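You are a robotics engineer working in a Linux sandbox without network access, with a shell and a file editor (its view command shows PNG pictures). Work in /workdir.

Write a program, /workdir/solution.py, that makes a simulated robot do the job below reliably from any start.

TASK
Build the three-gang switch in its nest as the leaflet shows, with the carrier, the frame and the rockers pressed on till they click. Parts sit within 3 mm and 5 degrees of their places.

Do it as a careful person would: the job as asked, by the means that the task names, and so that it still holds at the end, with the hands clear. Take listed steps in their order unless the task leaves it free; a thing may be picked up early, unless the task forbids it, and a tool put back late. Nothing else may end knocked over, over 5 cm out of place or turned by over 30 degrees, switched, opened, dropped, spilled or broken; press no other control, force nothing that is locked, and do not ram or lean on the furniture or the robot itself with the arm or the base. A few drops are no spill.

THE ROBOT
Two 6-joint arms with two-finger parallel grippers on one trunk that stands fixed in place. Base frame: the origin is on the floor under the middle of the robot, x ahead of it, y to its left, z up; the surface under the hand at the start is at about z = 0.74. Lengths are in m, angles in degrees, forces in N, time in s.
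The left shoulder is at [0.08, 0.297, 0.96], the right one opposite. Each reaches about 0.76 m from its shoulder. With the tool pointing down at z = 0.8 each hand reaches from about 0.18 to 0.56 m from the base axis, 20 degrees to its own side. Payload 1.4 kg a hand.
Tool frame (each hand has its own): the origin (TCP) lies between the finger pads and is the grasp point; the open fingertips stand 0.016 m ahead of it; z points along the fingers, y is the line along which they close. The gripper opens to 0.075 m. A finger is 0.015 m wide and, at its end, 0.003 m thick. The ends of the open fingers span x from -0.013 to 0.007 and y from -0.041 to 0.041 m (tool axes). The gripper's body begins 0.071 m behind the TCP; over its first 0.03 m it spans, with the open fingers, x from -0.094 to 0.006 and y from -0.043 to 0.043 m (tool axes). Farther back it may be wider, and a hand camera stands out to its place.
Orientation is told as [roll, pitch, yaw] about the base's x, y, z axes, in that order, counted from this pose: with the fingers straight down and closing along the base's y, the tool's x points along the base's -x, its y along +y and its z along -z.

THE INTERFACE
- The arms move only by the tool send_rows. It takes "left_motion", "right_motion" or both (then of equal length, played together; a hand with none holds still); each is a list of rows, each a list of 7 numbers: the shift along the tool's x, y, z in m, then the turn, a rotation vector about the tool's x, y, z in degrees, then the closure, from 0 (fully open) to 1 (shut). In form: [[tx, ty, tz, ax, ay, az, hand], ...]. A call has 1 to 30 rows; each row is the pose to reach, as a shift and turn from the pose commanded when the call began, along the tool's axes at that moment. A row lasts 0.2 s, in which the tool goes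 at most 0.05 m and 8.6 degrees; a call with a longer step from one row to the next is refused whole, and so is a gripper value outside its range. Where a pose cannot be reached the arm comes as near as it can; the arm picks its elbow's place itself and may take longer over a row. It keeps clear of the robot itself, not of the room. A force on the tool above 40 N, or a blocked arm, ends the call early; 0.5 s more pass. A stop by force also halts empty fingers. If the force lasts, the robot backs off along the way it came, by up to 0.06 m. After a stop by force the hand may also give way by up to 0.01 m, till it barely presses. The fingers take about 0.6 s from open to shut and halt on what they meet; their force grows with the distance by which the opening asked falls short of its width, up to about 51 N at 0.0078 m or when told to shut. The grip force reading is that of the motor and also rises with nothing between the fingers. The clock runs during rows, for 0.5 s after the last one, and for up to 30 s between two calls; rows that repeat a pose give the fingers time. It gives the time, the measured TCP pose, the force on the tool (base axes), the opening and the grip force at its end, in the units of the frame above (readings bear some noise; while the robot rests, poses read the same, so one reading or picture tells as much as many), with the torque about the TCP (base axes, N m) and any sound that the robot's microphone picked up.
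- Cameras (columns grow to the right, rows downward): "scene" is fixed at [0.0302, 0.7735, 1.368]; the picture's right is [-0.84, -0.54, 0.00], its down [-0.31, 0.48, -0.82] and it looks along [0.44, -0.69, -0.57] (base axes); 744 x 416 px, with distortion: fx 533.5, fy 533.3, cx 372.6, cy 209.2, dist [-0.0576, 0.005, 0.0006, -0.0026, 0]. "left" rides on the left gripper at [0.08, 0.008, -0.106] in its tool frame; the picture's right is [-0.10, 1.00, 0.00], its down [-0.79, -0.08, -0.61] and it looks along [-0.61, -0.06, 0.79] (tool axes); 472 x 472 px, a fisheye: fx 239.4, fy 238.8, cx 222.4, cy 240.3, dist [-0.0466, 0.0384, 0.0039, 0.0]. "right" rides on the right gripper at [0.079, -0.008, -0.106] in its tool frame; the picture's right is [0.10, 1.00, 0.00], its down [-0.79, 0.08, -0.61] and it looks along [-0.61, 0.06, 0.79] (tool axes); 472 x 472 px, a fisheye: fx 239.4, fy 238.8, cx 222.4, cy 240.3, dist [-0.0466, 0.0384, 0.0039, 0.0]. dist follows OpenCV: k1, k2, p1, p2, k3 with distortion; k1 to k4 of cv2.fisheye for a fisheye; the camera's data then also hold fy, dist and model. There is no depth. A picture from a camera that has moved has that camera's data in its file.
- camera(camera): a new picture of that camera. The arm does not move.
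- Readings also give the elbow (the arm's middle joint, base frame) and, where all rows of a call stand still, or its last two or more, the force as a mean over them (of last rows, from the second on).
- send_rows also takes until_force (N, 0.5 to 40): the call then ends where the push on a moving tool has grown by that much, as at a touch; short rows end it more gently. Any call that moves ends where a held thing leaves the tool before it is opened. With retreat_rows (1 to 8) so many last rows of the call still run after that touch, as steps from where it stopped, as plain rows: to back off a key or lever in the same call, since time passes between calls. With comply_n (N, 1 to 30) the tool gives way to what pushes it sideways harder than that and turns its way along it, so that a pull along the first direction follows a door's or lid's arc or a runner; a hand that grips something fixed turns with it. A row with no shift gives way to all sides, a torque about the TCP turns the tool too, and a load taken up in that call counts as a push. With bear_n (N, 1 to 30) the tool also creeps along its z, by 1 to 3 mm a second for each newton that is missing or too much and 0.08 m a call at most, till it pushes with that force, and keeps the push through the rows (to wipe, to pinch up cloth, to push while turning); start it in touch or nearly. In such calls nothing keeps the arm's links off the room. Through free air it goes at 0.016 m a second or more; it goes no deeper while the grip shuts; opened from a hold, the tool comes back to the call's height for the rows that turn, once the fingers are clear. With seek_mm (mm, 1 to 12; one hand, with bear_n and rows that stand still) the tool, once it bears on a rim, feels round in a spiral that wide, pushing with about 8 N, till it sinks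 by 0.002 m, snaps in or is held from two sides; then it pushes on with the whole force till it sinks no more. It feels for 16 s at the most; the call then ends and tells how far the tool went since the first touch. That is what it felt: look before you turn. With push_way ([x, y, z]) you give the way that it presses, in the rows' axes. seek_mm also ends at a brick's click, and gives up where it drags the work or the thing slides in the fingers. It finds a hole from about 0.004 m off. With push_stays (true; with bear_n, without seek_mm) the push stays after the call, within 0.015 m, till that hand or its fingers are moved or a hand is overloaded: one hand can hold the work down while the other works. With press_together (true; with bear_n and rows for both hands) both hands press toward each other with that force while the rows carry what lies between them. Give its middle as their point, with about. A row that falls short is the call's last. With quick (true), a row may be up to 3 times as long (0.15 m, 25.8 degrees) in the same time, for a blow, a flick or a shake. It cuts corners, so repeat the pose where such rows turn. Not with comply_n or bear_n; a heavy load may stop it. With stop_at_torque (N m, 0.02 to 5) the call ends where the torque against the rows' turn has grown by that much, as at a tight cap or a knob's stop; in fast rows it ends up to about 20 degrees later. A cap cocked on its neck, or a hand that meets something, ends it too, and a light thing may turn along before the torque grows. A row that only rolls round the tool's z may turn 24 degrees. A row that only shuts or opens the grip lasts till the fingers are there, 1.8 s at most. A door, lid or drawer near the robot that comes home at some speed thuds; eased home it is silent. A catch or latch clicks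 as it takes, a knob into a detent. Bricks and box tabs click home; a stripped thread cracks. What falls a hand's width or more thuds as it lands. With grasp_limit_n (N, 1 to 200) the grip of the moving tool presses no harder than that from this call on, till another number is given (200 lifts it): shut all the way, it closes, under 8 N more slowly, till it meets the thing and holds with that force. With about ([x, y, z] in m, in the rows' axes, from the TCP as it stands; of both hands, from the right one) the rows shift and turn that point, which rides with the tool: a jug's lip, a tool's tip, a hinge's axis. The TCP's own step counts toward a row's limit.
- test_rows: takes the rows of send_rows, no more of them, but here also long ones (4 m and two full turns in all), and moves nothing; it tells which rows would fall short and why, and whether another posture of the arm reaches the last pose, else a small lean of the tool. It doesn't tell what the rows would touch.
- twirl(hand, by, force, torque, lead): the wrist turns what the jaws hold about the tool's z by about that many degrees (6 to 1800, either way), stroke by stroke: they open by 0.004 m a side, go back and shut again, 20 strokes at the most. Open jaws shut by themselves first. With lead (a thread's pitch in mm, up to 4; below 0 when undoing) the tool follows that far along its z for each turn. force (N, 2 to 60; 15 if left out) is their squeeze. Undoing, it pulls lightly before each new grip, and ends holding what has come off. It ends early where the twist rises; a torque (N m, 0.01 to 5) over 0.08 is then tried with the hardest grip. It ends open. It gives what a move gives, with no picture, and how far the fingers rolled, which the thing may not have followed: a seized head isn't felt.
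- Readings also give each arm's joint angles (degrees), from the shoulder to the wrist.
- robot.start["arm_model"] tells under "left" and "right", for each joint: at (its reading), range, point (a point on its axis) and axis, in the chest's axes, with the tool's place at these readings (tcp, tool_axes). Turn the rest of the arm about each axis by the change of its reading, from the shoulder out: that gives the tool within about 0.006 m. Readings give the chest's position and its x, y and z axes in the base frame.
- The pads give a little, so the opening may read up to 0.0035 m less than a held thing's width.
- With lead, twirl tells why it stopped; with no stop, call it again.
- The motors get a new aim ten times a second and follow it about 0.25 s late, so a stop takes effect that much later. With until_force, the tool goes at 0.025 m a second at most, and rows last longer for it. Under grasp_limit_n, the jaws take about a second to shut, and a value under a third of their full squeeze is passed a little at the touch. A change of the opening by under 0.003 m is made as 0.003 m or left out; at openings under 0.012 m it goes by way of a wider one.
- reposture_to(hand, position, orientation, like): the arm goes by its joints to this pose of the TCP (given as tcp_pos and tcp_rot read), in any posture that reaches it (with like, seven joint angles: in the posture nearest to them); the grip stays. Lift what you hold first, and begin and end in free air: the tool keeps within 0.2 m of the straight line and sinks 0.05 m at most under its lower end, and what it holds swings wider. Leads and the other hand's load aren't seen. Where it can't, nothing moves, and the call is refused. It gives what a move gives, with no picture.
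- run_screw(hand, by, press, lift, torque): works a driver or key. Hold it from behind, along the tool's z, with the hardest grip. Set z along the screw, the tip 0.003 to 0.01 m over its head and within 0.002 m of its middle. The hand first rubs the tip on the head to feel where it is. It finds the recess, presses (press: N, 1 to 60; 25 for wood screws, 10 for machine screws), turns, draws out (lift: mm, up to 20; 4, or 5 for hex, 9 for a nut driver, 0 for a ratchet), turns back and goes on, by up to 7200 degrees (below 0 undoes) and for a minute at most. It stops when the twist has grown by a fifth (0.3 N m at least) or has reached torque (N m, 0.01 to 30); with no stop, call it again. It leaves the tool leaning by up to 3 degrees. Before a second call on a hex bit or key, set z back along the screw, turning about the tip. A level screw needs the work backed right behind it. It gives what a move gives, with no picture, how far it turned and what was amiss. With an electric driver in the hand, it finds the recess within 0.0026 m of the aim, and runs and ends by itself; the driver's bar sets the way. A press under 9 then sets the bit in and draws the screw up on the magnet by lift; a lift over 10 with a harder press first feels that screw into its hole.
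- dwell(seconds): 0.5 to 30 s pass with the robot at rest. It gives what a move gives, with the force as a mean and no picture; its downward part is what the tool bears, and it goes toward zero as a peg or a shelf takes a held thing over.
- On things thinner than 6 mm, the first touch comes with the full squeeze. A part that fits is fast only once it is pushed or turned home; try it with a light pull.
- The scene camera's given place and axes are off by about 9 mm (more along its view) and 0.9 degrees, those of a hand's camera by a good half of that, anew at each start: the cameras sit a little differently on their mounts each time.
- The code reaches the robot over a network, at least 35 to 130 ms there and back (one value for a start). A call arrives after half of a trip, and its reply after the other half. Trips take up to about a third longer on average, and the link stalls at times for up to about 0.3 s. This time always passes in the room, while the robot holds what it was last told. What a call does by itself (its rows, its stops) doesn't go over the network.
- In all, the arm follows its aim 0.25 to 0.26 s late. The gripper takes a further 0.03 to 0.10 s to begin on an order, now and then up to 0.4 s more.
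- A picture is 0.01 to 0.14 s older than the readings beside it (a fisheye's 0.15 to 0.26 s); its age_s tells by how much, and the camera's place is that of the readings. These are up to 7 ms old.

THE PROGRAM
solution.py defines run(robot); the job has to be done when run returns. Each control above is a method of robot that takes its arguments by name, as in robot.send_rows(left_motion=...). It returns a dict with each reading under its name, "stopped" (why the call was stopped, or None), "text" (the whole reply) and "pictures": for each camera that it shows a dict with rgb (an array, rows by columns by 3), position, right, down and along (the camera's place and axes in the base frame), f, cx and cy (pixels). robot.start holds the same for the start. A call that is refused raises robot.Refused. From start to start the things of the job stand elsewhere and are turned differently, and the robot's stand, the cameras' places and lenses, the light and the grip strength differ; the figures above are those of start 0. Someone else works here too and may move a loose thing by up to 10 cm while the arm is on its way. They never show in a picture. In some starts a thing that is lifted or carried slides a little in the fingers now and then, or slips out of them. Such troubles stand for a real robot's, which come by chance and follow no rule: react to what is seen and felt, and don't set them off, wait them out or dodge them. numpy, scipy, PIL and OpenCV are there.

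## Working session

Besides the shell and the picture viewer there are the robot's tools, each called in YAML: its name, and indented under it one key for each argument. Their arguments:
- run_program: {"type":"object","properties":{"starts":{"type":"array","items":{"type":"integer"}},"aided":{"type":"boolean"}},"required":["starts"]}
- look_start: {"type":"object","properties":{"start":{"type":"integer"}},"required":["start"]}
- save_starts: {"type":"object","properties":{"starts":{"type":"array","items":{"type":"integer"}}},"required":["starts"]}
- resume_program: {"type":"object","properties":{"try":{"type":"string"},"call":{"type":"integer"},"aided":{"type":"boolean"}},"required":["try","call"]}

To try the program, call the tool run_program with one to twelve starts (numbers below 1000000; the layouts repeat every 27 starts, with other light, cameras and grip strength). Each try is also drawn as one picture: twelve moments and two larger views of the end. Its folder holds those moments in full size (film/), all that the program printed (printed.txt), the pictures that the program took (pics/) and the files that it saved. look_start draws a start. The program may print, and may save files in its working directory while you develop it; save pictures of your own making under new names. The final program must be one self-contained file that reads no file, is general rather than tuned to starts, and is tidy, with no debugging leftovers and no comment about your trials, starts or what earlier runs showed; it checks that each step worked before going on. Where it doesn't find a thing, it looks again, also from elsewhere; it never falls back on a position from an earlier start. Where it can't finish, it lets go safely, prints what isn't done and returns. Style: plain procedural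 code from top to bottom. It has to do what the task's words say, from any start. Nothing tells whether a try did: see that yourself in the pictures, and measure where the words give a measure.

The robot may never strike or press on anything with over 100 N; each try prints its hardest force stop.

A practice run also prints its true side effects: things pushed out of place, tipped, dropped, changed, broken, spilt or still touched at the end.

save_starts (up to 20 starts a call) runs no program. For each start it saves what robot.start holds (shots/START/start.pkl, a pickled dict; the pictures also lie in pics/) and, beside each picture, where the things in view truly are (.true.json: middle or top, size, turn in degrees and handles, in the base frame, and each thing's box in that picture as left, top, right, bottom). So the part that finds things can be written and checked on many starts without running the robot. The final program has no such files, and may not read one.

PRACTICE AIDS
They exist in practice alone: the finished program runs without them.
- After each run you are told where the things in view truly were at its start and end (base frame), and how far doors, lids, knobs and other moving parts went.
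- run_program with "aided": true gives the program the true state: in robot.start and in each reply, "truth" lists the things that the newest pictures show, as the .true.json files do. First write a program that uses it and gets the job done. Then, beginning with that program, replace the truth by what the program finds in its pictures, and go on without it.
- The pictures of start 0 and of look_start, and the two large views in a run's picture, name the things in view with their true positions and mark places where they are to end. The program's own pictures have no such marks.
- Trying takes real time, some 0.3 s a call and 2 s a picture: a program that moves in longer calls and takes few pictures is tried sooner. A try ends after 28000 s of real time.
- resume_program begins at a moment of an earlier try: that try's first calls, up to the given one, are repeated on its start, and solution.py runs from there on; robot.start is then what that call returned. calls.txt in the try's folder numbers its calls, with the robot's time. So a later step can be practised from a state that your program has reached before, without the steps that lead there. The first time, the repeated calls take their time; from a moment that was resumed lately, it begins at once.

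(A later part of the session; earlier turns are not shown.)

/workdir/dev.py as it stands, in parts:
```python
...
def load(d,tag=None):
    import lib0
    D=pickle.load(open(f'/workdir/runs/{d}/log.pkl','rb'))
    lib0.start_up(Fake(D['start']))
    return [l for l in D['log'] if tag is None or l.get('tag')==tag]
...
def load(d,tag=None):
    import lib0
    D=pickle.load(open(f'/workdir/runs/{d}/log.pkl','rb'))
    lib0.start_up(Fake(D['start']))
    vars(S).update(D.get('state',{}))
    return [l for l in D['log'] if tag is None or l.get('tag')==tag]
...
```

```bash
cd /workdir && cat lib1.py
```

```text
from lib0 import *

CAMERA_BOX = np.array([(80 + a, b, -106 + c) for a, c in ((20, 5), (-5, 22), (5, -25), (25, -15)) for b in (-28, 28)]) * MM
HAND_CORNERS = np.vstack([CAMERA_BOX, np.array([(x, y, z) for x, z in ((7, 16), (-13, 16), (7, -71), (-94, -71))
                                                for y in (-43, 43)]) * MM])
SAFE = TABLE + 0.075


def lifted(T, level=SAFE):
    """The pose raised till all of the hand is above the level."""
    return shift(z=max(0, level - apply(T, HAND_CORNERS)[:, 2].min())) @ T


def drawn_in(hand, T):
    """The pose, brought towards the arm's base till the arm reaches it."""
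    way = (arm_base(hand) - T[:3, 3]) * [1, 1, 0]
    for back in np.arange(0, 0.2, 0.004):
        if inverse(hand, shift(*way / norm(way) * back) @ T)[1] > 0.004:
            break
    return shift(*way / norm(way) * back) @ T


def travel(hand, T, gap=None, level=SAFE, ease=False):
    """To the true pose T by way of the free room above the table."""
    goal = motor_pose(hand, T)
    first, last = (drawn_in(hand, lifted(P, level)) for P in (S.command[hand], goal))
    poses = [S.command[hand]]
    for P in [first] + [drawn_in(hand, lifted(P, level)) for P in swing(hand, first, last)] + [goal]:
        poses += between(poses[-1], P, 0.045, 8.3)
    return play(hand, poses[1:] + (easing(hand, goal) if ease else [goal] * 2), gap)


def park(hand, gap=None):
    return travel(hand, aimed((0.27, 0.45 * SIDE[hand], 0.93), 15 * SIDE[hand]), gap)


# ---------------------------------------------------------------- colours

MAT = np.array([57.0, 88.0, 76.0], np.float32)


def balanced(pic):
    """The picture with its colours scaled so that the mat has its usual green."""
    if "balanced" not in pic:
        rgb = cv2.GaussianBlur(pic["rgb"].astype(np.float32), (0, 0), 0.8)
        some = cv2.blur(rgb, (5, 5))[::4, ::4].reshape(-1, 3)
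        green = some[(some[:, 1] > 1.15 * some[:, 0] + 3) & (some[:, 1] > some[:, 2]) & (some[:, 2] > 0.5 * some[:, 1])]
        if len(green) > 200:
            S.gains[pic["hand"]] = MAT / np.median(green, axis=0)
        pic["balanced"] = rgb * S.gains[pic["hand"]]
    return pic["balanced"]


def chroma(rgb):
    """Redness, blueness and lightness."""
    r, g, b = np.moveaxis(np.log(rgb + 6), -1, 0)
    return r - g, b - g, g - np.log(MAT[1] + 6)


def from_above(pic, level, step=0.002):
    """The table as seen from above: colours, which of them are valid, and their places."""
    x, y = np.meshgrid(np.arange(0.2, 0.86, step), np.arange(-0.66, 0.66, step))
    places = np.dstack([x, y, np.full_like(x, level)])
    pixels = project(pic, apply(inv(pic["pose"]), places))
    valid = in_view(pic, pixels) & ~lookup(hand_mask(pic, 4), pixels)
    return cv2.remap(balanced(pic), pixels.astype(np.float32), None, cv2.INTER_LINEAR), valid, places


# ---------------------------------------------------------------- finding the nest

NEST_TOP = TABLE + 0.024


def fit_nest(pic, guess, model=EMPTY_NEST, pixels_off=0, covered=None):
    """The nest's pose in the camera's frame, from a guess of it, and the share of its edges found."""
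    covered = hand_mask(pic) if covered is None else covered
    if pixels_off:
        wide = pixels_off > 15
        guess = search_edges(pic, guess, model, pixels_off, (-9, -6, -3, 0, 3, 6, 9) if wide else (0,),
                             (0.94, 0.97, 1, 1.03, 1.06) if wide else (0.98, 1, 1.02), covered)
    return fit_edges([(pic, np.eye(4), model, covered)], guess, [2, 2, 2, 4, 4, 4])


def find_nest(pics):
    """The nest is the large blue-grey thing whose edges fit the model."""
    best = (0, None)
    for pic in pics:
        rgb, valid, places = from_above(pic, NEST_TOP - 0.012)
        red, blue, _ = chroma(rgb)
        mask = cv2.morphologyEx((valid & (red > -0.25) & (red < 0.12) & (blue > -0.03)).astype(np.uint8),
                                cv2.MORPH_CLOSE, np.ones((5, 5)))
        count, labels, stats, _ = cv2.connectedComponentsWithStats(cv2.morphologyEx(mask, cv2.MORPH_OPEN, np.ones((9, 9))))
        for k in np.nonzero((stats[:, 4] > 2000) & (stats[:, 4] < 6500))[0]:
            middle, sides, slant = cv2.minAreaRect((places[labels == k][:, :2] / MM).astype(np.float32))
            for flip in (0, 180):
                guess = shift(middle[0] * MM, middle[1] * MM, NEST_TOP) @ turn("z", slant + flip + 90 * (sides[1] > sides[0]))
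                T, score = fit_nest(pic, inv(pic["pose"]) @ guess, pixels_off=20)
                best = max(best, (score, (pic, T)), key=lambda found: found[0])
    return best


# ---------------------------------------------------------------- calibrating the arms on the nest

ERROR_SPREAD = np.r_[np.radians([1.2, 1.5, 1.5, 1.5, 1.5, 3, 0.01, 0.6, 0.6, 0.5, 0.4, 0.01, 0.7, 0.7, 0.7]), 0.002, 0.002, 0.003]


def calibrate():
    """Fit the arms' errors and the nest's place to all sightings of the nest."""
    def unpack(v):
        return ({"left": v[:18] * ERROR_SPREAD, "right": v[18:36] * ERROR_SPREAD},
                shift(v[36] * 0.01, v[37] * 0.01, NEST_TOP) @ turn("z", v[38]))

    def misses(v):
        errors, nest = unpack(v)
        out = [v[:36]]
        for hand, q, seen in S.sightings:
            miss = untwist(inv(true_pose(hand, q, errors[hand]) @ S.mount[hand] @ seen) @ nest)
            far = norm(seen[:3, 3]) / 0.2
            out += [miss[:3] / np.radians(0.15 + 0.15 * far ** 2), miss[3:] / ((0.5 + 0.3 * far ** 2) * MM)]
        return np.concatenate(out)

    v = np.r_[S.errors["left"] / ERROR_SPREAD, S.errors["right"] / ERROR_SPREAD, S.nest[:2, 3] * 100, yaw_of(S.nest)]
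    S.errors, S.nest = unpack(least_squares(misses, v, loss="soft_l1", f_scale=2, max_nfev=15, ftol=1e-4).x)
    return misses(v)


def viewpoint(hand, target, heading, tilt, distance, off=22):
    """The tool pose whose camera sees the target at this distance, off degrees from the fingers' direction."""
    T = aimed((0, 0, 0), heading, tilt)
    sight = apply(T @ turn("y", -off), [0, 0, distance])
    return shift(*np.array(target) - sight - apply(T, S.mount[hand][:3, 3])) @ T


def sight_nest(pic, pixels_off):
    T, score = fit_nest(pic, inv(pic["pose"]) @ S.nest, pixels_off=pixels_off)
    if score > 0.6:
        S.sightings.append((pic["hand"], pic["q"], T))
    return score


def calibrate_arm(hand, keep=None):
    side = SIDE[hand]
    for k, (heading, tilt, distance) in enumerate([(0, 12, 0.27), (35, 30, 0.22), (0, 38, 0.21), (-35, 15, 0.2),
                                                   (-90, 42, 0.21), (-90, 25, 0.2), (-60, 30, 0.26), (0, 25, 0.19)]):
        T = drawn_in(hand, lifted(viewpoint(hand, S.nest[:3, 3], heading * side, tilt, distance, 15), TABLE + 0.06))
        travel(hand, T, level=TABLE + 0.06)
        pic = look(hand)
        score = sight_nest(pic, 30 if k < 2 else 10)
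        if keep: keep(pic, tag="nest", score=score)
        if k < 2:
            calibrate()
    calibrate()


def get_ready(robot, keep=None):
    start_up(robot)
    for hand in HANDS:
        park(hand)
    S.survey = []
    for hand in HANDS:
        side, pics = SIDE[hand], []
        for gap in (0.075, 0.045, 0.015):
            travel(hand, aimed((0.3, 0.42 * side, 0.88), 0, -20), gap)
            play(hand, [S.command[hand]] * 2)
            pics.append(look(hand))
            if keep: keep(pics[-1], tag="finger")
        S.mount[hand] = fit_mount(hand, pics)[1]
        pics = []
        for x, y, tilt in [(0.35, 0.42, 15), (0.58, 0.42, 27), (0.53, 0.11, 22), (0.35, 0.12, 15)]:
            travel(hand, aimed((x, y * side, 0.92), 0, tilt), OPEN)
            pics.append(look(hand))
            if keep: keep(pics[-1], tag="survey")
        S.survey += pics
        if S.nest is None:
            score, (pic, T) = find_nest(pics)
            N = pic["pose"] @ T
            S.nest = shift(*N[:2, 3], NEST_TOP) @ turn("z", yaw_of(N))
        calibrate_arm(hand, keep)
        park(hand)
```

```bash
cd /workdir && cat lib2.py lib3.py exp.py dev.py solution.py show.py lay.py
```

```text
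from lib1 import *
from scipy.spatial import ConvexHull

# ---------------------------------------------------------------- the parts
# Each in its own frame: the origin under its middle, the axes as the nest's when it is built in.


def ring(low, high, length, depth, inner_length, inner_depth):
    return ([(0, s * (depth + inner_depth) / 4, low, high, length, (depth - inner_depth) / 2) for s in (-1, 1)]
            + [(s * (length + inner_length) / 4, 0, low, high, (length - inner_length) / 2, inner_depth) for s in (-1, 1)])


GANGS = (-PITCH, 0, PITCH)
MODELS = {
    "bar": solid([([(x, 0, 1.6, 18, 12, 9) for x in GANGS] + [(0, 0, 1.6, 17.3, 60, 2.1)], 0.2)],
                 [edge for x in GANGS for edge in circle(x, 0, 18.1, 3.1)]),
    "contact": solid([([(0, 0, 2, 3.3, 12, 20.6)] + [(s * 5.25, 0, 3.3, 18, 1.5, 13) for s in (-1, 1)], 0)],
                     [edge for s in (-1, 1) for edge in circle(0, s * 8, 3.4, 1.95)], 1),
    "terminal": solid([([(0, 0, 1.5, 18, 14, 10)], 0.4)], circle(0, 0, 18.1, 3.2), 1),
    "lamp": solid([([(0, 0, 0, 12.5, 8, 14)], 0.3), ([(0, 0, 12.5, 17.8, 7.1, 12.8)], 1.6)], (), 1),
    "carrier": solid([(ring(13, 18, 109, 57, 80.5, 16.5) + [(s * 15, 0, 13, 18, 9.5, 16.5) for s in (-1, 1)]
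                       + ring(0, 13, 109, 57, 104.6, 52.6), 0.5)], (), 2),
    "toggle": solid([([(0, 0, 17.4, 26, 24, 20)], 1.1), ([(0, 0, 12, 17.4, 19, 15)], 0.3), ([(0, 0, 0, 12, 4, 4)], 1.1)]),
    "frame": solid([(ring(4, 9, 118, 72, 91.5, 46), 1.2), (ring(0, 4, 113, 61, 109.5, 57.5), 0)], (), 2),
    "rocker": solid([([(0, 0, 7, 12, 29.4, 44)], 1.2),
                     ([(0, s * 21, 0.2, 7, 29, 2) for s in (-1, 1)] + ring(0, 7, 28, 25, 24.4, 20.4), 0)],
                    rectangle(0, 0, 12.1, 12, 2.5), 1.5),
}
# Colours as stretches in (redness, blueness, lightness).
BRASS = [((0.06, -0.3, 0.5), (0.13, -0.65, 0.3)), ((0.13, -0.65, 0.3), (0.08, -1.35, -0.3)), ((0.05, -0.5, -0.2), (0, -1.1, -0.8))]
COLOURS = {
    "bar": BRASS, "terminal": BRASS,
    "contact": [((0.25, -0.2, 0.4), (0.55, -0.45, 0)), ((0.55, -0.45, 0), (1.0, -0.8, -1.1)), ((0.3, -0.3, -0.2), (0.42, -0.55, -0.9))],
    "lamp": [((0.4, -0.7, 0.4), (0.58, -1.4, -0.1)), ((0.4, -0.85, -0.4), (0.6, -1.6, -0.6))],
    "carrier": [((0, -0.13, 1), (0, -0.16, 0.1))],
    "toggle": [((-0.04, 0.02, -0.15), (-0.04, 0.02, -1.4))],
    "frame": [((0.11, -0.42, 0.7), (0.13, -0.6, -0.1))],
    "rocker": [((-0.03, 0, 1.1), (-0.04, 0, 0.3))],
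}


def corners(boxes):
    return np.stack([np.stack([boxes[:, a, 0], boxes[:, b, 1], boxes[:, c, 2]], -1)
                     for a, b, c in itertools.product((0, 1), repeat=3)], 1)


def size_of(kind):
    return MODELS[kind].boxes.max((0, 1)) * [2, 2, 1]


def middle_of(kind):
    return size_of(kind) * [0, 0, 0.5]


def likeness(kind, rgb):
    """How well each colour suits the part."""
    colours, best = np.stack(chroma(rgb), -1) / np.float32([0.08, 0.1, 0.3]), np.inf
    for a, b in np.float32(COLOURS[kind]) / np.float32([0.08, 0.1, 0.3]):
        share = np.clip((colours - a) @ (b - a) / ((b - a) @ (b - a)), 0, 1)
        best = np.minimum(best, ((colours - a - share[..., None] * (b - a)) ** 2).sum(-1))
    return 1 / (1 + (best / 2.2) ** 2)


def not_mat(rgb):
    red, _, light = chroma(rgb)
    return 1 / (1 + np.exp(np.clip((0.15 * np.clip(light, -0.35, 0.5) - 0.2 - red) / 0.02, -20, 20)))


def covered_in(pic):
    if "covered" not in pic:
        pic["covered"] = hand_mask(pic)
    return pic["covered"]


def on_level(pic, pixels, level):
    way, eye = rays(pic, np.asarray(pixels, float)) @ pic["pose"][:3, :3].T, pic["pose"][:3, 3]
    return eye + way * ((level - eye[2]) / np.minimum(way[..., 2], -0.02))[..., None]


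def patch_around(pic, at, half, count):
    """An undistorted cut-out that looks straight at a point, and its camera's pose."""
    eye = pic["pose"][:3, 3]
    z = (at - eye) / norm(at - eye)
    x = np.cross(pic["pose"][:3, 1], z)
    view = pose(np.column_stack([x / norm(x), np.cross(z, x) / norm(x), z]), eye)
    focal = count / 2 / half * norm(at - eye)
    u, v = np.meshgrid(*[(np.arange(count) - (count - 1) / 2) / focal] * 2)
    pixels = project(pic, apply(inv(pic["pose"]) @ view, np.dstack([u, v, np.ones_like(u)])))
    rgb = cv2.remap(balanced(pic), pixels.astype(np.float32), None, cv2.INTER_LINEAR)
    return SimpleNamespace(view=view, focal=focal, count=count, rgb=rgb,
                           valid=in_view(pic, pixels) & ~lookup(covered_in(pic), pixels))


def shadow(patch, T, boxes):
    """The pixels of the cut-out that the boxes at the pose T cover."""
    points = apply(inv(patch.view) @ T, corners(boxes))
    pixels = points[..., :2] / np.maximum(points[..., 2:], 0.01) * patch.focal + (patch.count - 1) / 2
    mask = np.zeros((patch.count * 2,) * 2, np.uint8)
    for box in pixels:
        cv2.fillConvexPoly(mask, cv2.convexHull(np.rint(box * 16 + 4).astype(np.int32)), 255, cv2.LINE_8, 3)
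    return cv2.resize(mask, None, fx=0.5, fy=0.5, interpolation=cv2.INTER_AREA).astype(np.float32) / 255


def overlaps(patch, kind, T, slide):
    """How well the part's shape covers its colour, for each shift by up to slide pixels."""
    if not hasattr(patch, "maps"):
        thing = not_mat(patch.rgb) * patch.valid
        own = thing * likeness(kind, patch.rgb)
        patch.maps = [np.float32(m) for m in (0.6 * own + 0.4 * thing - (patch.valid - thing) + 0.6 * ~patch.valid, own)]
    inner = slice(slide, patch.count - slide)
    shape = shadow(patch, T, MODELS[kind].boxes)[inner, inner]
    rim = cv2.dilate(shape, np.ones((9, 9))) - shape
    return (cv2.matchTemplate(patch.maps[0], shape, cv2.TM_CCORR)
            - cv2.matchTemplate(patch.maps[1], rim, cv2.TM_CCORR)) / (shape.sum() + 1)


def shape_guesses(pic, kind, at, rests=(np.eye(4),), off=0.008):
    """Poses near the point at which the part's shape fits the picture, the best first."""
    radius, found = norm(size_of(kind)) / 2, []
    patch = patch_around(pic, at, 1.15 * radius + off, 96)
    slide = int(48 * off / (1.15 * radius + off))
    for number, rest in enumerate(rests):
        middle = apply(rest, middle_of(kind))
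        centre = on_level(pic, project(pic, apply(inv(pic["pose"]), at)), TABLE + middle[2])
        for yaw in np.arange(0, 360 if number else 180, 6 if radius > 0.03 else 12):
            T = shift(*centre) @ turn("z", yaw) @ shift(*-middle) @ rest
            scores = overlaps(patch, kind, T, slide)
            v, u = np.unravel_index(scores.argmax(), scores.shape)
            way = patch.view[:3, :3] @ [u - slide, v - slide, patch.focal]
            moved = patch.view[:3, 3] + way * (centre[2] - patch.view[2, 3]) / min(way[2], -1e-3)
            found.append((float(scores.max()), number, shift(*moved - centre) @ T))
    return sorted(found, key=lambda guess: -guess[0])


def fit_part(pics, kind, T, spread=(0.3, 0.3, 6, 4, 4, 0.3), reaches=(3, 2.5, 2, 1.5, 1, 1)):
    """Fit a part that lies on the table; spread counts about and along the room's axes."""
    level = shift(*T[:3, 3])
    return fit_edges([(pic, pic["pose"], MODELS[kind], covered_in(pic)) for pic in pics], level, spread, reaches, inv(level) @ T)


def locate(pic, kind, at, rests=(np.eye(4),), off=0.008):
    """The part's pose near a point, and how well shape and edges fit."""
    best, tried = (0, 0, None), []
    for score, number, T in shape_guesses(pic, kind, at, rests, off):
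        if len(tried) == 4 or (tried and score < tried[0][0] - 0.15):
            break
        if any(n == number and min(angle(T, U), angle(T @ turn("z", 180), U)) < 20 for _, n, U in tried):
            continue
        tried.append((score, number, T))
        T, edges = fit_part([pic], kind, T)
        patch = patch_around(pic, apply(T, middle_of(kind)), 0.575 * norm(size_of(kind)) + off, 96)
        best = max(best, (float(overlaps(patch, kind, T, 0)[0, 0]), edges, T), key=lambda found: found[0] + found[1])
    return best
from lib2 import *

TIP = np.array([0, 0, 0.016])
PLACES = {"bar": [(0, 17.95, -10)], "contact": [(x, 0.4, -10) for x in GANGS], "terminal": [(x, -17.35, -10) for x in GANGS],
          "lamp": [(44.45, 0.25, -10)], "carrier": [(0, 0, -7)], "toggle": [(x, 0, -3) for x in GANGS], "frame": [(0, 0, 7)],
          "rocker": [(x, 0, 16) for x in GANGS]}
LOW = {"bar": 10.5, "contact": 10.5, "terminal": 10.5, "lamp": 10.5, "carrier": 6, "toggle": 17, "frame": 2, "rocker": 4}


def place_of(kind, number):
    return S.nest @ shift(*np.array(PLACES[kind][number]) * MM)


def grip_pose(kind, way, tilt, low=None):
    """The tool's pose in the part's frame."""
    T = aimed((0, 0, 0), way, tilt)
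    height = (LOW[kind] if low is None else low) + 7 * abs(np.sin(np.radians(tilt)))
    return shift(*(0, 0, height * MM) - apply(T, TIP)) @ T


def grip_width(kind, way):
    return size_of(kind)[1 if way % 180 == 0 else 0]


def close_look(hand, kind, at, off=0.02):
    out = at - arm_base(hand)
    heading = np.degrees(np.arctan2(out[1], out[0]))
    for tilt in range(0, 60, 5):
        T = lifted(viewpoint(hand, at, heading, tilt, 0.17 if size_of(kind)[0] < 0.05 else 0.21, 12), TABLE + 0.05)
        if reachable(hand, T):
            break
    travel(hand, T, OPEN)
    pic = look(hand)
    return pic, locate(pic, kind, at, off=off)


def jacobian(hand, q):
    T = forward(hand, q)
    steps = [forward(hand, q + d) for d in np.eye(6) * 1e-5]
    return np.array([np.r_[(U - T)[:3, 3], untwist(U @ inv(T))[:3]] for U in steps]).T / 1e-5


STIFFNESS = np.array([80, 80, 80, 10, 10, 10.0])


def pushing(hand, T, force=(0, 0, 0), at=None, shake=0.0, torque=(0, 0, 0)):
    """The motor pose with which the tool, truly at T, presses with this force at that point."""
    goal = motor_pose(hand, T)
    q = inverse(hand, goal)[0]
    lever = np.zeros(3) if at is None else at - T[:3, 3]
    wrench = np.r_[force, np.cross(lever, force) + torque]
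    return forward(hand, q + jacobian(hand, q).T @ wrench / STIFFNESS + STICKING * shake)
from lib3 import *
from dev import *
def sound():
    return ' '.join(l for l in S.reply['text'].split('\n') if 'sound' in l.lower() or 'heard' in l.lower() or 'click' in l.lower())+(' STOP '+str(S.reply['stopped']) if S.reply['stopped'] else '')
def force(h): return r1(S.reply[h+'_ft_force'],0)
def pick(h,kind,xy,way,tilt,low=None):
    pic,(a,b,T)=close_look(h,kind,np.array([*xy,.75]));keep(pic,tag='close')
    G=grip_pose(kind,way,tilt,low)
    T=max((T,T@turn('z',180)),key=lambda U:reachable(h,U@G)*10-abs(inverse(h,U@G)[0][5]))
    w=grip_width(kind,way);gap=min(OPEN,w+.016)
    travel(h,shift(z=.022)@T@G,gap,ease=True)
    pic=look(h);keep(pic,tag='pre');T2,s=fit_part([pic],kind,T,reaches=(6,5,4,3,2,1.5,1,1));print(kind,'close %.2f %.2f'%(a,b),'pre %.2f'%s,tw(inv(T)@T2));T=T2
    settle(h,shift(z=.022)@T@G,1*MM,2)
    settle(h,T@G,.8*MM)
    pic=look(h);keep(pic,tag='at');T2,s=fit_part([pic],kind,T);print(' at %.2f'%s,tw(inv(T)@T2),'grip off',tw(inv(T2)@where(h)@inv(G)));T=T2
    play(h,[S.command[h]],0);play(h,[S.command[h]]*2)
    pic=look(h);keep(pic,tag='shut');T2,s=fit_part([pic],kind,T,(2,2,4,2,2,.3));print(' shut %.2f'%s,tw(inv(T)@T2),'w',width(h),S.reply[h+'_grip_force'],'in hand vs plan',tw(inv(inv(G))@inv(where(h))@T2))
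    S.held=inv(where(h))@T2
    move(h,shift(z=.04)@where(h),ease=False)
    in_hand(h,kind,'lifted')
def in_hand(h,kind,tag,pic=None,quiet=False):
    pic=pic or look(h)
    c=TIP.copy();z=c-S.mount[h][:3,3];z/=norm(z);x=np.cross([0,1,0],z);x/=norm(x)
    F=pose(np.column_stack([x,np.cross(z,x),z]),c)
    s,H=max(((*fit_edges([(pic,S.mount[h],MODELS[kind],covered_in(pic))],F@turn('y',a),(1,5,1,1.5,1,.3),seat=inv(F)@S.held)[::-1],) for a in(0,-8,8)),key=lambda r:r[0])
    if not quiet: print(' ',tag,'%.2f'%s,tw(inv(S.held)@H),'w',width(h))
    S.held=H;keep(pic,tag=tag,held=S.held);return s
def nest_look(h,kind,tag='hover',model=EMPTY_NEST,off=6):
    pic=look(h);keep(pic,tag=tag,held=S.held)
    cov=covered_in(pic).astype(np.uint8)
    for box in corners(MODELS[kind].boxes+np.array([-1,1])[:,None]*1.5*MM): fill(cov,pic,inv(S.mount[h])@S.held,box)
    N,s=fit_nest(pic,inv(pic['pose'])@S.nest,model,off,cov>0)
    return pic['pose']@N,s,pic
import pickle,sys,time,traceback
import numpy as np
from lib0 import S
LOG=[]
def keep(pic,**k):
    LOG.append(dict({a:b for a,b in pic.items() if a not in('dx','dy')},**k))
def dump():
    st={k:v for k,v in S.robot.start.items()}
    pickle.dump(dict(start=st,log=LOG),open('log.pkl','wb'))
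class Fake:
    def __init__(s,start): s.start=start
def r1(v,k=1): return np.round(np.asarray(v,float),k).tolist()
def load(d,tag=None):
    import lib0
    D=pickle.load(open(f'/workdir/runs/{d}/log.pkl','rb'))
    lib0.start_up(Fake(D['start']))
    return [l for l in D['log'] if tag is None or l.get('tag')==tag]
def prep(l):
    import lib0
    return lib0.prepare(l,l['hand'],l['gap'])
def bgr(p): return np.ascontiguousarray(p['rgb'][...,::-1])
def state():
    return {k:v for k,v in vars(S).items() if k not in('robot','reply','survey')}
def dump():
    st={k:v for k,v in S.robot.start.items()}
    pickle.dump(dict(start=st,log=LOG,state=state()),open('log.pkl','wb'))
def load(d,tag=None):
    import lib0
    D=pickle.load(open(f'/workdir/runs/{d}/log.pkl','rb'))
    lib0.start_up(Fake(D['start']))
    vars(S).update(D.get('state',{}))
    return [l for l in D['log'] if tag is None or l.get('tag')==tag]
def resume(robot,d):
    import lib0
    D=pickle.load(open(f'/workdir/runs/{d}/log.pkl','rb'))
    vars(S).update(D['state']);S.robot=robot;S.reply=D.get('reply') or D['start'];S.start0=D['start']
def dump():
    st=getattr(S,'start0',None) or dict(S.robot.start)
    pickle.dump(dict(start=st,log=LOG,state={k:v for k,v in state().items() if k!='start0'},reply={k:v for k,v in S.reply.items() if k!='pictures'}),open('log.pkl','wb'))
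def tw(T): 
    v=untwist(T);return '[%.1f %.1f %.1f|%.1f %.1f %.1f]'%(*(v[3:]*1000),*np.degrees(v[:3]))
from lib0 import untwist
def plot(panels,cols=3,size=(600,330),out='/workdir/v/a.png'):
    import cv2
    from mont import mont
    C=[(200,60,0),(0,0,220),(0,150,0),(150,0,150),(0,140,200),(90,90,90),(200,160,0),(0,0,0)]
    ims=[]
    for title,series in panels:
        im=np.full((size[1],size[0],3),255,np.uint8)
        X=np.concatenate([np.asarray(s[0],float) for s in series]);Y=np.concatenate([np.asarray(s[1],float) for s in series])
        x0,x1,y0,y1=X.min(),X.max()+1e-9,Y.min(),Y.max()+1e-9
        f=lambda x,y:(int(50+(x-x0)/(x1-x0)*(size[0]-60)),int(size[1]-22-(y-y0)/(y1-y0)*(size[1]-45)))
        def ticks(a,b):
            st=10**np.floor(np.log10((b-a)/4));st*=[1,2,5,10][int(np.searchsorted([1.5,3.5,7.5],(b-a)/5/st))]
            return np.arange(np.ceil(a/st)*st,b,st)
        for t in ticks(x0,x1): cv2.line(im,f(t,y0),f(t,y1),(225,)*3);cv2.putText(im,'%g'%round(t,4),(f(t,y0)[0]-10,size[1]-6),0,.38,(0,0,0))
        for t in ticks(y0,y1): cv2.line(im,f(x0,t),f(x1,t),(225,)*3);cv2.putText(im,'%g'%round(t,4),(2,f(x0,t)[1]+4),0,.38,(0,0,0))
        for k,s in enumerate(series):
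            pts=[f(a,b) for a,b in zip(s[0],s[1])]
            if len(s)<3: cv2.polylines(im,[np.array(pts)],False,C[k%8],1,cv2.LINE_AA)
            for p in pts: cv2.circle(im,p,2,C[k%8],-1)
        cv2.putText(im,title,(55,14),0,.5,(0,0,0));ims.append(im)
    mont(ims,cols,out)
import sys;sys.path.insert(0,'/workdir')
from exp import *
def run(robot):
  try:
    resume(robot,'011_start18');h='left';kind='terminal';xy=(.488,.363)
    for tilt,low in((22,10.5),(22,5),(22,1.5),(0,6),(45,8)):
        pick(h,kind,xy,90,tilt,low)
        P=where(h)@S.held;B=shift(*xy,TABLE)@turn('z',yaw_of(P));H0=S.held.copy()
        for sg in(1,-1):
            U=B@shift(y=-5*MM*sg,z=-MM)@turn('x',15*sg)@shift(y=5*MM*sg);at=apply(B,(0,-5*MM*sg,0))
            H1=S.held.copy();T=U@inv(H1);move(h,shift(z=.006)@T,ease=False);move(h,T,step=.002);out=[]
            for f in(2,4,7,11):
                play(h,between(S.command[h],pushing(h,T,(0,0,-f),at),.005)+[pushing(h,T,(0,0,-f),at)]*2)
                s=in_hand(h,kind,'press',quiet=True);out.append('%d: %.1f'%(f,np.degrees(untwist(inv(H1)@S.held)[0])))
            print('tilt',tilt,'low',low,'side',sg,out,tw(inv(H1)@S.held),'%.2f'%s)
            play(h,between(S.command[h],motor_pose(h,T),.01));move(h,shift(z=.01)@T,ease=False)
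        T=B@inv(S.held);move(h,shift(z=.004)@T,ease=False);move(h,T,step=.002);play(h,[S.command[h]]*2,.03);move(h,shift(z=.04)@T,ease=False)
  finally: dump()
from lib3 import *
from dev import *
from mont import mont
def zoom(l,kind=None,box=(160,290,165,285),sc=3.5):
    im=bgr(l);x0,x1,y0,y1=box
    im=cv2.resize(im[y0:y1,x0:x1],None,fx=sc,fy=sc,interpolation=cv2.INTER_CUBIC)
    im=(255*(im/255.)**.7).astype(np.uint8)
    if kind and 'held' in l:
        T=inv(S.mount[l['hand']])@l['held'];m=MODELS[kind];eye=inv(T)[:3,3]
        pts=outline(m,eye)[0][~hidden(m.points,eye,m.boxes)]
        for u,v in project(l,apply(T,pts)): cv2.circle(im,(int(((u-x0+.5)*sc-.5)*8),int(((v-y0+.5)*sc-.5)*8)),6,(255,0,255),-1,cv2.LINE_AA,3)
    return im
if __name__=='__main__':
    L=load(sys.argv[1]);idx=eval(sys.argv[2]);kind=sys.argv[3] if len(sys.argv)>3 and sys.argv[3]!='-' else None
    box=eval(sys.argv[4]) if len(sys.argv)>4 else (160,290,165,285);cols=int(sys.argv[5]) if len(sys.argv)>5 else 4
    mont([zoom(L[k],kind,box,min(3.5,1800/cols/(box[1]-box[0]))) for k in idx],cols,labels=[f"{k} {L[k]['tag']}" for k in idx])
import json,glob,pickle,numpy as np
def things(s):
    th={}
    for c in ['scene','left','right']:
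        j=json.load(open(f'/workdir/shots/{s}/pics/000_{c}.true.json'))
        for t in j['things']:
            th[(t['name'],tuple(t['centre']))]=t
    return [t for k,t in sorted(th.items())]
if __name__=='__main__':
  for s in list(range(31))+[54,55,1000,2000]:
    th=things(s)
    d=[(min(np.hypot(t['centre'][0]-.06,t['centre'][1]-y) for y in (.3,-.3)),t['name'].split()[-1]) for t in th]
    d.sort(reverse=True)
    f=[t for t in th if t['name']=='gold frame'][0]
    print(s,len(th),' '.join(f'{n}:{a:.3f}' for a,n in d[:5]),'| min %.2f'%d[-1][0],'| frame',f['centre'],f['tilt'],f['foot_top_z'], [ (t['name'],t['tilt'],t['foot_top_z']) for t in th if t['name']!='gold frame' and (t['tilt'] or t['foot_top_z'][0]!=0.74)])
```

View /workdir/start0/pics/000_scene.png

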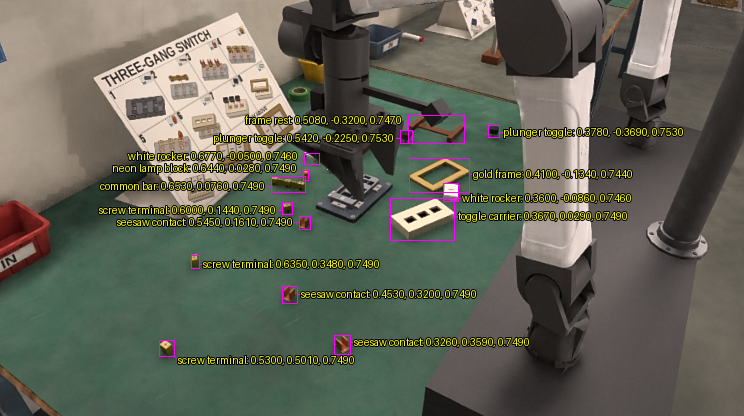

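```bash
cd /workdir && ls runs v | head -80 && cat runs/016_start18/printed.txt && python3 -c "
from lib3 import *
from dev import *
L=load('016_start18');print([(k,l['tag']) for k,l in enumerate(L)])"; cat mont.py
```

```text
runs:
002_start13
004_start0
005_start27
005_start3
006_start27
006_start3
007_start27
008_start27
009_start10
009_start13
009_start18
009_start23
009_start5
009_start7
010_start7
011_start18
012_start18
013_start18
014_start18
015_start18
016_start18

v:
a.png
all.png
leaf.png
terminal close 0.72 0.83 pre 0.85 [-0.3 -0.7 0.0|-0.0 0.0 -2.4]
 at 0.85 [-1.0 -1.4 0.1|0.0 0.1 -0.2] grip off [0.6 1.4 0.1|-0.1 -0.0 0.1]
 shut 0.79 [1.7 1.8 0.1|-0.4 0.3 1.3] w 0.0126 58.1 in hand vs plan [-0.3 0.3 -1.2|-0.4 0.4 1.2]
  lifted 0.72 [0.1 -0.1 -0.1|-0.0 -0.2 -0.2] w 0.0126
tilt 22 low 10.5 side 1 ['2: -0.6', '4: -0.3', '7: -0.6', '11: -0.8'] [-0.1 -0.2 0.2|-0.8 0.0 -0.5] 0.70
tilt 22 low 10.5 side -1 ['2: 0.3', '4: 0.4', '7: 0.5', '11: 0.3'] [-0.1 -0.0 0.2|0.3 0.0 -0.3] 0.74
terminal close 0.73 0.69 pre 0.87 [-0.1 -3.1 0.0|-0.0 0.0 -6.0]
 at 0.84 [-0.2 -1.1 0.0|0.0 0.0 -1.3] grip off [0.9 1.1 -0.2|0.1 -0.3 1.4]
 shut 0.75 [0.6 -0.3 0.1|-0.2 0.6 -0.2] w 0.0129 58.0 in hand vs plan [-0.3 -1.3 0.2|-0.3 0.9 -1.6]
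  lifted 0.70 [-0.1 -0.1 -0.3|0.7 0.1 0.0] w 0.0129
tilt 22 low 5 side 1 ['2: -0.7', '4: -0.4', '7: -0.5', '11: -1.3'] [-0.1 -0.3 0.2|-1.3 -0.1 0.2] 0.63
tilt 22 low 5 side -1 ['2: -3.1', '4: -1.7', '7: -1.4', '11: -1.3'] [0.1 -0.2 0.3|-1.3 -0.3 0.2] 0.69
terminal close 0.73 0.68 pre 0.85 [-0.2 -3.0 0.0|-0.0 0.0 -7.8]
 at 0.86 [-0.4 -1.2 0.1|0.0 0.1 0.1] grip off [0.1 1.6 -1.0|-0.0 -0.1 0.0]
 shut 0.75 [0.1 -0.5 0.1|0.1 0.1 -0.0] w 0.0133 58.1 in hand vs plan [-0.2 -1.7 1.1|0.1 0.2 -0.1]
  lifted 0.77 [-0.1 -0.1 -0.2|0.9 -0.1 0.1] w 0.0133
tilt 22 low 1.5 side 1 ['2: -1.2', '4: -1.3', '7: 0.3', '11: -1.0'] [0.0 -0.3 0.1|-1.0 -0.3 0.1] 0.63
tilt 22 low 1.5 side -1 ['2: 0.3', '4: 0.5', '7: 0.4', '11: 0.4'] [0.1 -0.2 0.1|0.4 -0.2 0.2] 0.71
terminal close 0.75 0.67 pre 0.89 [0.3 -1.8 0.0|0.0 0.0 -5.1]
 at 0.85 [-1.1 -1.4 0.1|-0.0 0.0 -0.7] grip off [0.6 1.5 0.3|0.1 -0.1 1.0]
 shut 0.76 [0.3 0.6 0.1|0.9 0.1 -0.2] w 0.0129 58.2 in hand vs plan [-0.1 -0.3 -0.6|0.8 0.1 -1.1]
  lifted 0.71 [-0.0 0.7 0.2|4.4 -0.0 0.2] w 0.0129
tilt 0 low 6 side 1 ['2: -5.9', '4: -5.4', '7: -5.2', '11: -4.9'] [-0.0 -1.2 -0.1|-4.9 -0.1 -0.1] 0.70
tilt 0 low 6 side -1 ['2: -5.2', '4: -6.1', '7: -4.9', '11: 1.5'] [0.0 0.3 0.0|1.5 -0.2 0.4] 0.66
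terminal close 0.70 0.73 pre 0.78 [-0.1 -2.8 -0.0|0.0 0.0 -1.9]
 at 0.75 [-0.1 -2.2 -0.2|0.1 -0.1 -3.6] grip off [-0.3 2.0 0.2|-0.1 0.2 3.4]
 shut 0.73 [0.0 -0.0 0.1|1.9 -0.5 0.8] w 0.0126 58.1 in hand vs plan [0.2 -2.2 -0.3|2.0 -0.8 -2.7]
  lifted 0.69 [-0.4 1.5 -0.2|6.5 -0.1 -0.0] w 0.0126
tilt 45 low 8 side 1 ['2: -19.1', '4: -18.4', '7: -19.8', '11: -21.0'] [0.1 -5.0 0.2|-21.0 -0.2 0.1] 0.69
tilt 45 low 8 side -1 ['2: 2.2', '4: 2.7', '7: 1.3', '11: 0.8'] [-0.0 0.5 0.2|0.8 0.3 0.0] 0.72
[(0, 'close'), (1, 'pre'), (2, 'at'), (3, 'shut'), (4, 'lifted'), (5, 'press'), (6, 'press'), (7, 'press'), (8, 'press'), (9, 'press'), (10, 'press'), (11, 'press'), (12, 'press'), (13, 'close'), (14, 'pre'), (15, 'at'), (16, 'shut'), (17, 'lifted'), (18, 'press'), (19, 'press'), (20, 'press'), (21, 'press'), (22, 'press'), (23, 'press'), (24, 'press'), (25, 'press'), (26, 'close'), (27, 'pre'), (28, 'at'), (29, 'shut'), (30, 'lifted'), (31, 'press'), (32, 'press'), (33, 'press'), (34, 'press'), (35, 'press'), (36, 'press'), (37, 'press'), (38, 'press'), (39, 'close'), (40, 'pre'), (41, 'at'), (42, 'shut'), (43, 'lifted'), (44, 'press'), (45, 'press'), (46, 'press'), (47, 'press'), (48, 'press'), (49, 'press'), (50, 'press'), (51, 'press'), (52, 'close'), (53, 'pre'), (54, 'at'), (55, 'shut'), (56, 'lifted'), (57, 'press'), (58, 'press'), (59, 'press'), (60, 'press'), (61, 'press'), (62, 'press'), (63, 'press'), (64, 'press')]
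import sys,cv2,numpy as np
def mont(ims,cols,out='/workdir/v/a.png',labels=None):
    h=max(i.shape[0] for i in ims);w=max(i.shape[1] for i in ims)
    rows=(len(ims)+cols-1)//cols
    M=np.zeros((rows*h,cols*w,3),np.uint8)
    for k,i in enumerate(ims):
        M[k//cols*h:k//cols*h+i.shape[0],k%cols*w:k%cols*w+i.shape[1]]=i
        if labels: cv2.putText(M,str(labels[k]),(k%cols*w+4,k//cols*h+16),0,.5,(0,255,255),1,cv2.LINE_AA)
    cv2.imwrite(out,M)
if __name__=='__main__':
    # cols scale x0,y0,x1,y1 files
    cols=int(sys.argv[1]);sc=float(sys.argv[2]);x0,y0,x1,y1=map(int,sys.argv[3].split(','))
    fs=sys.argv[4:]
    mont([cv2.resize(cv2.imread(f)[y0:y1,x0:x1],None,fx=sc,fy=sc,interpolation=cv2.INTER_CUBIC if sc>=1 else cv2.INTER_AREA) for f in fs],cols,labels=[f.split('/')[-1][:-4] for f in fs])
```

```bash
cd /workdir && python3 show.py 016_start18 "[41,42,43,44,47,48,51,54,55,56,57,60,61,64,4,8]" - "(160,290,165,285)" 4
```

```text
(no output)
```

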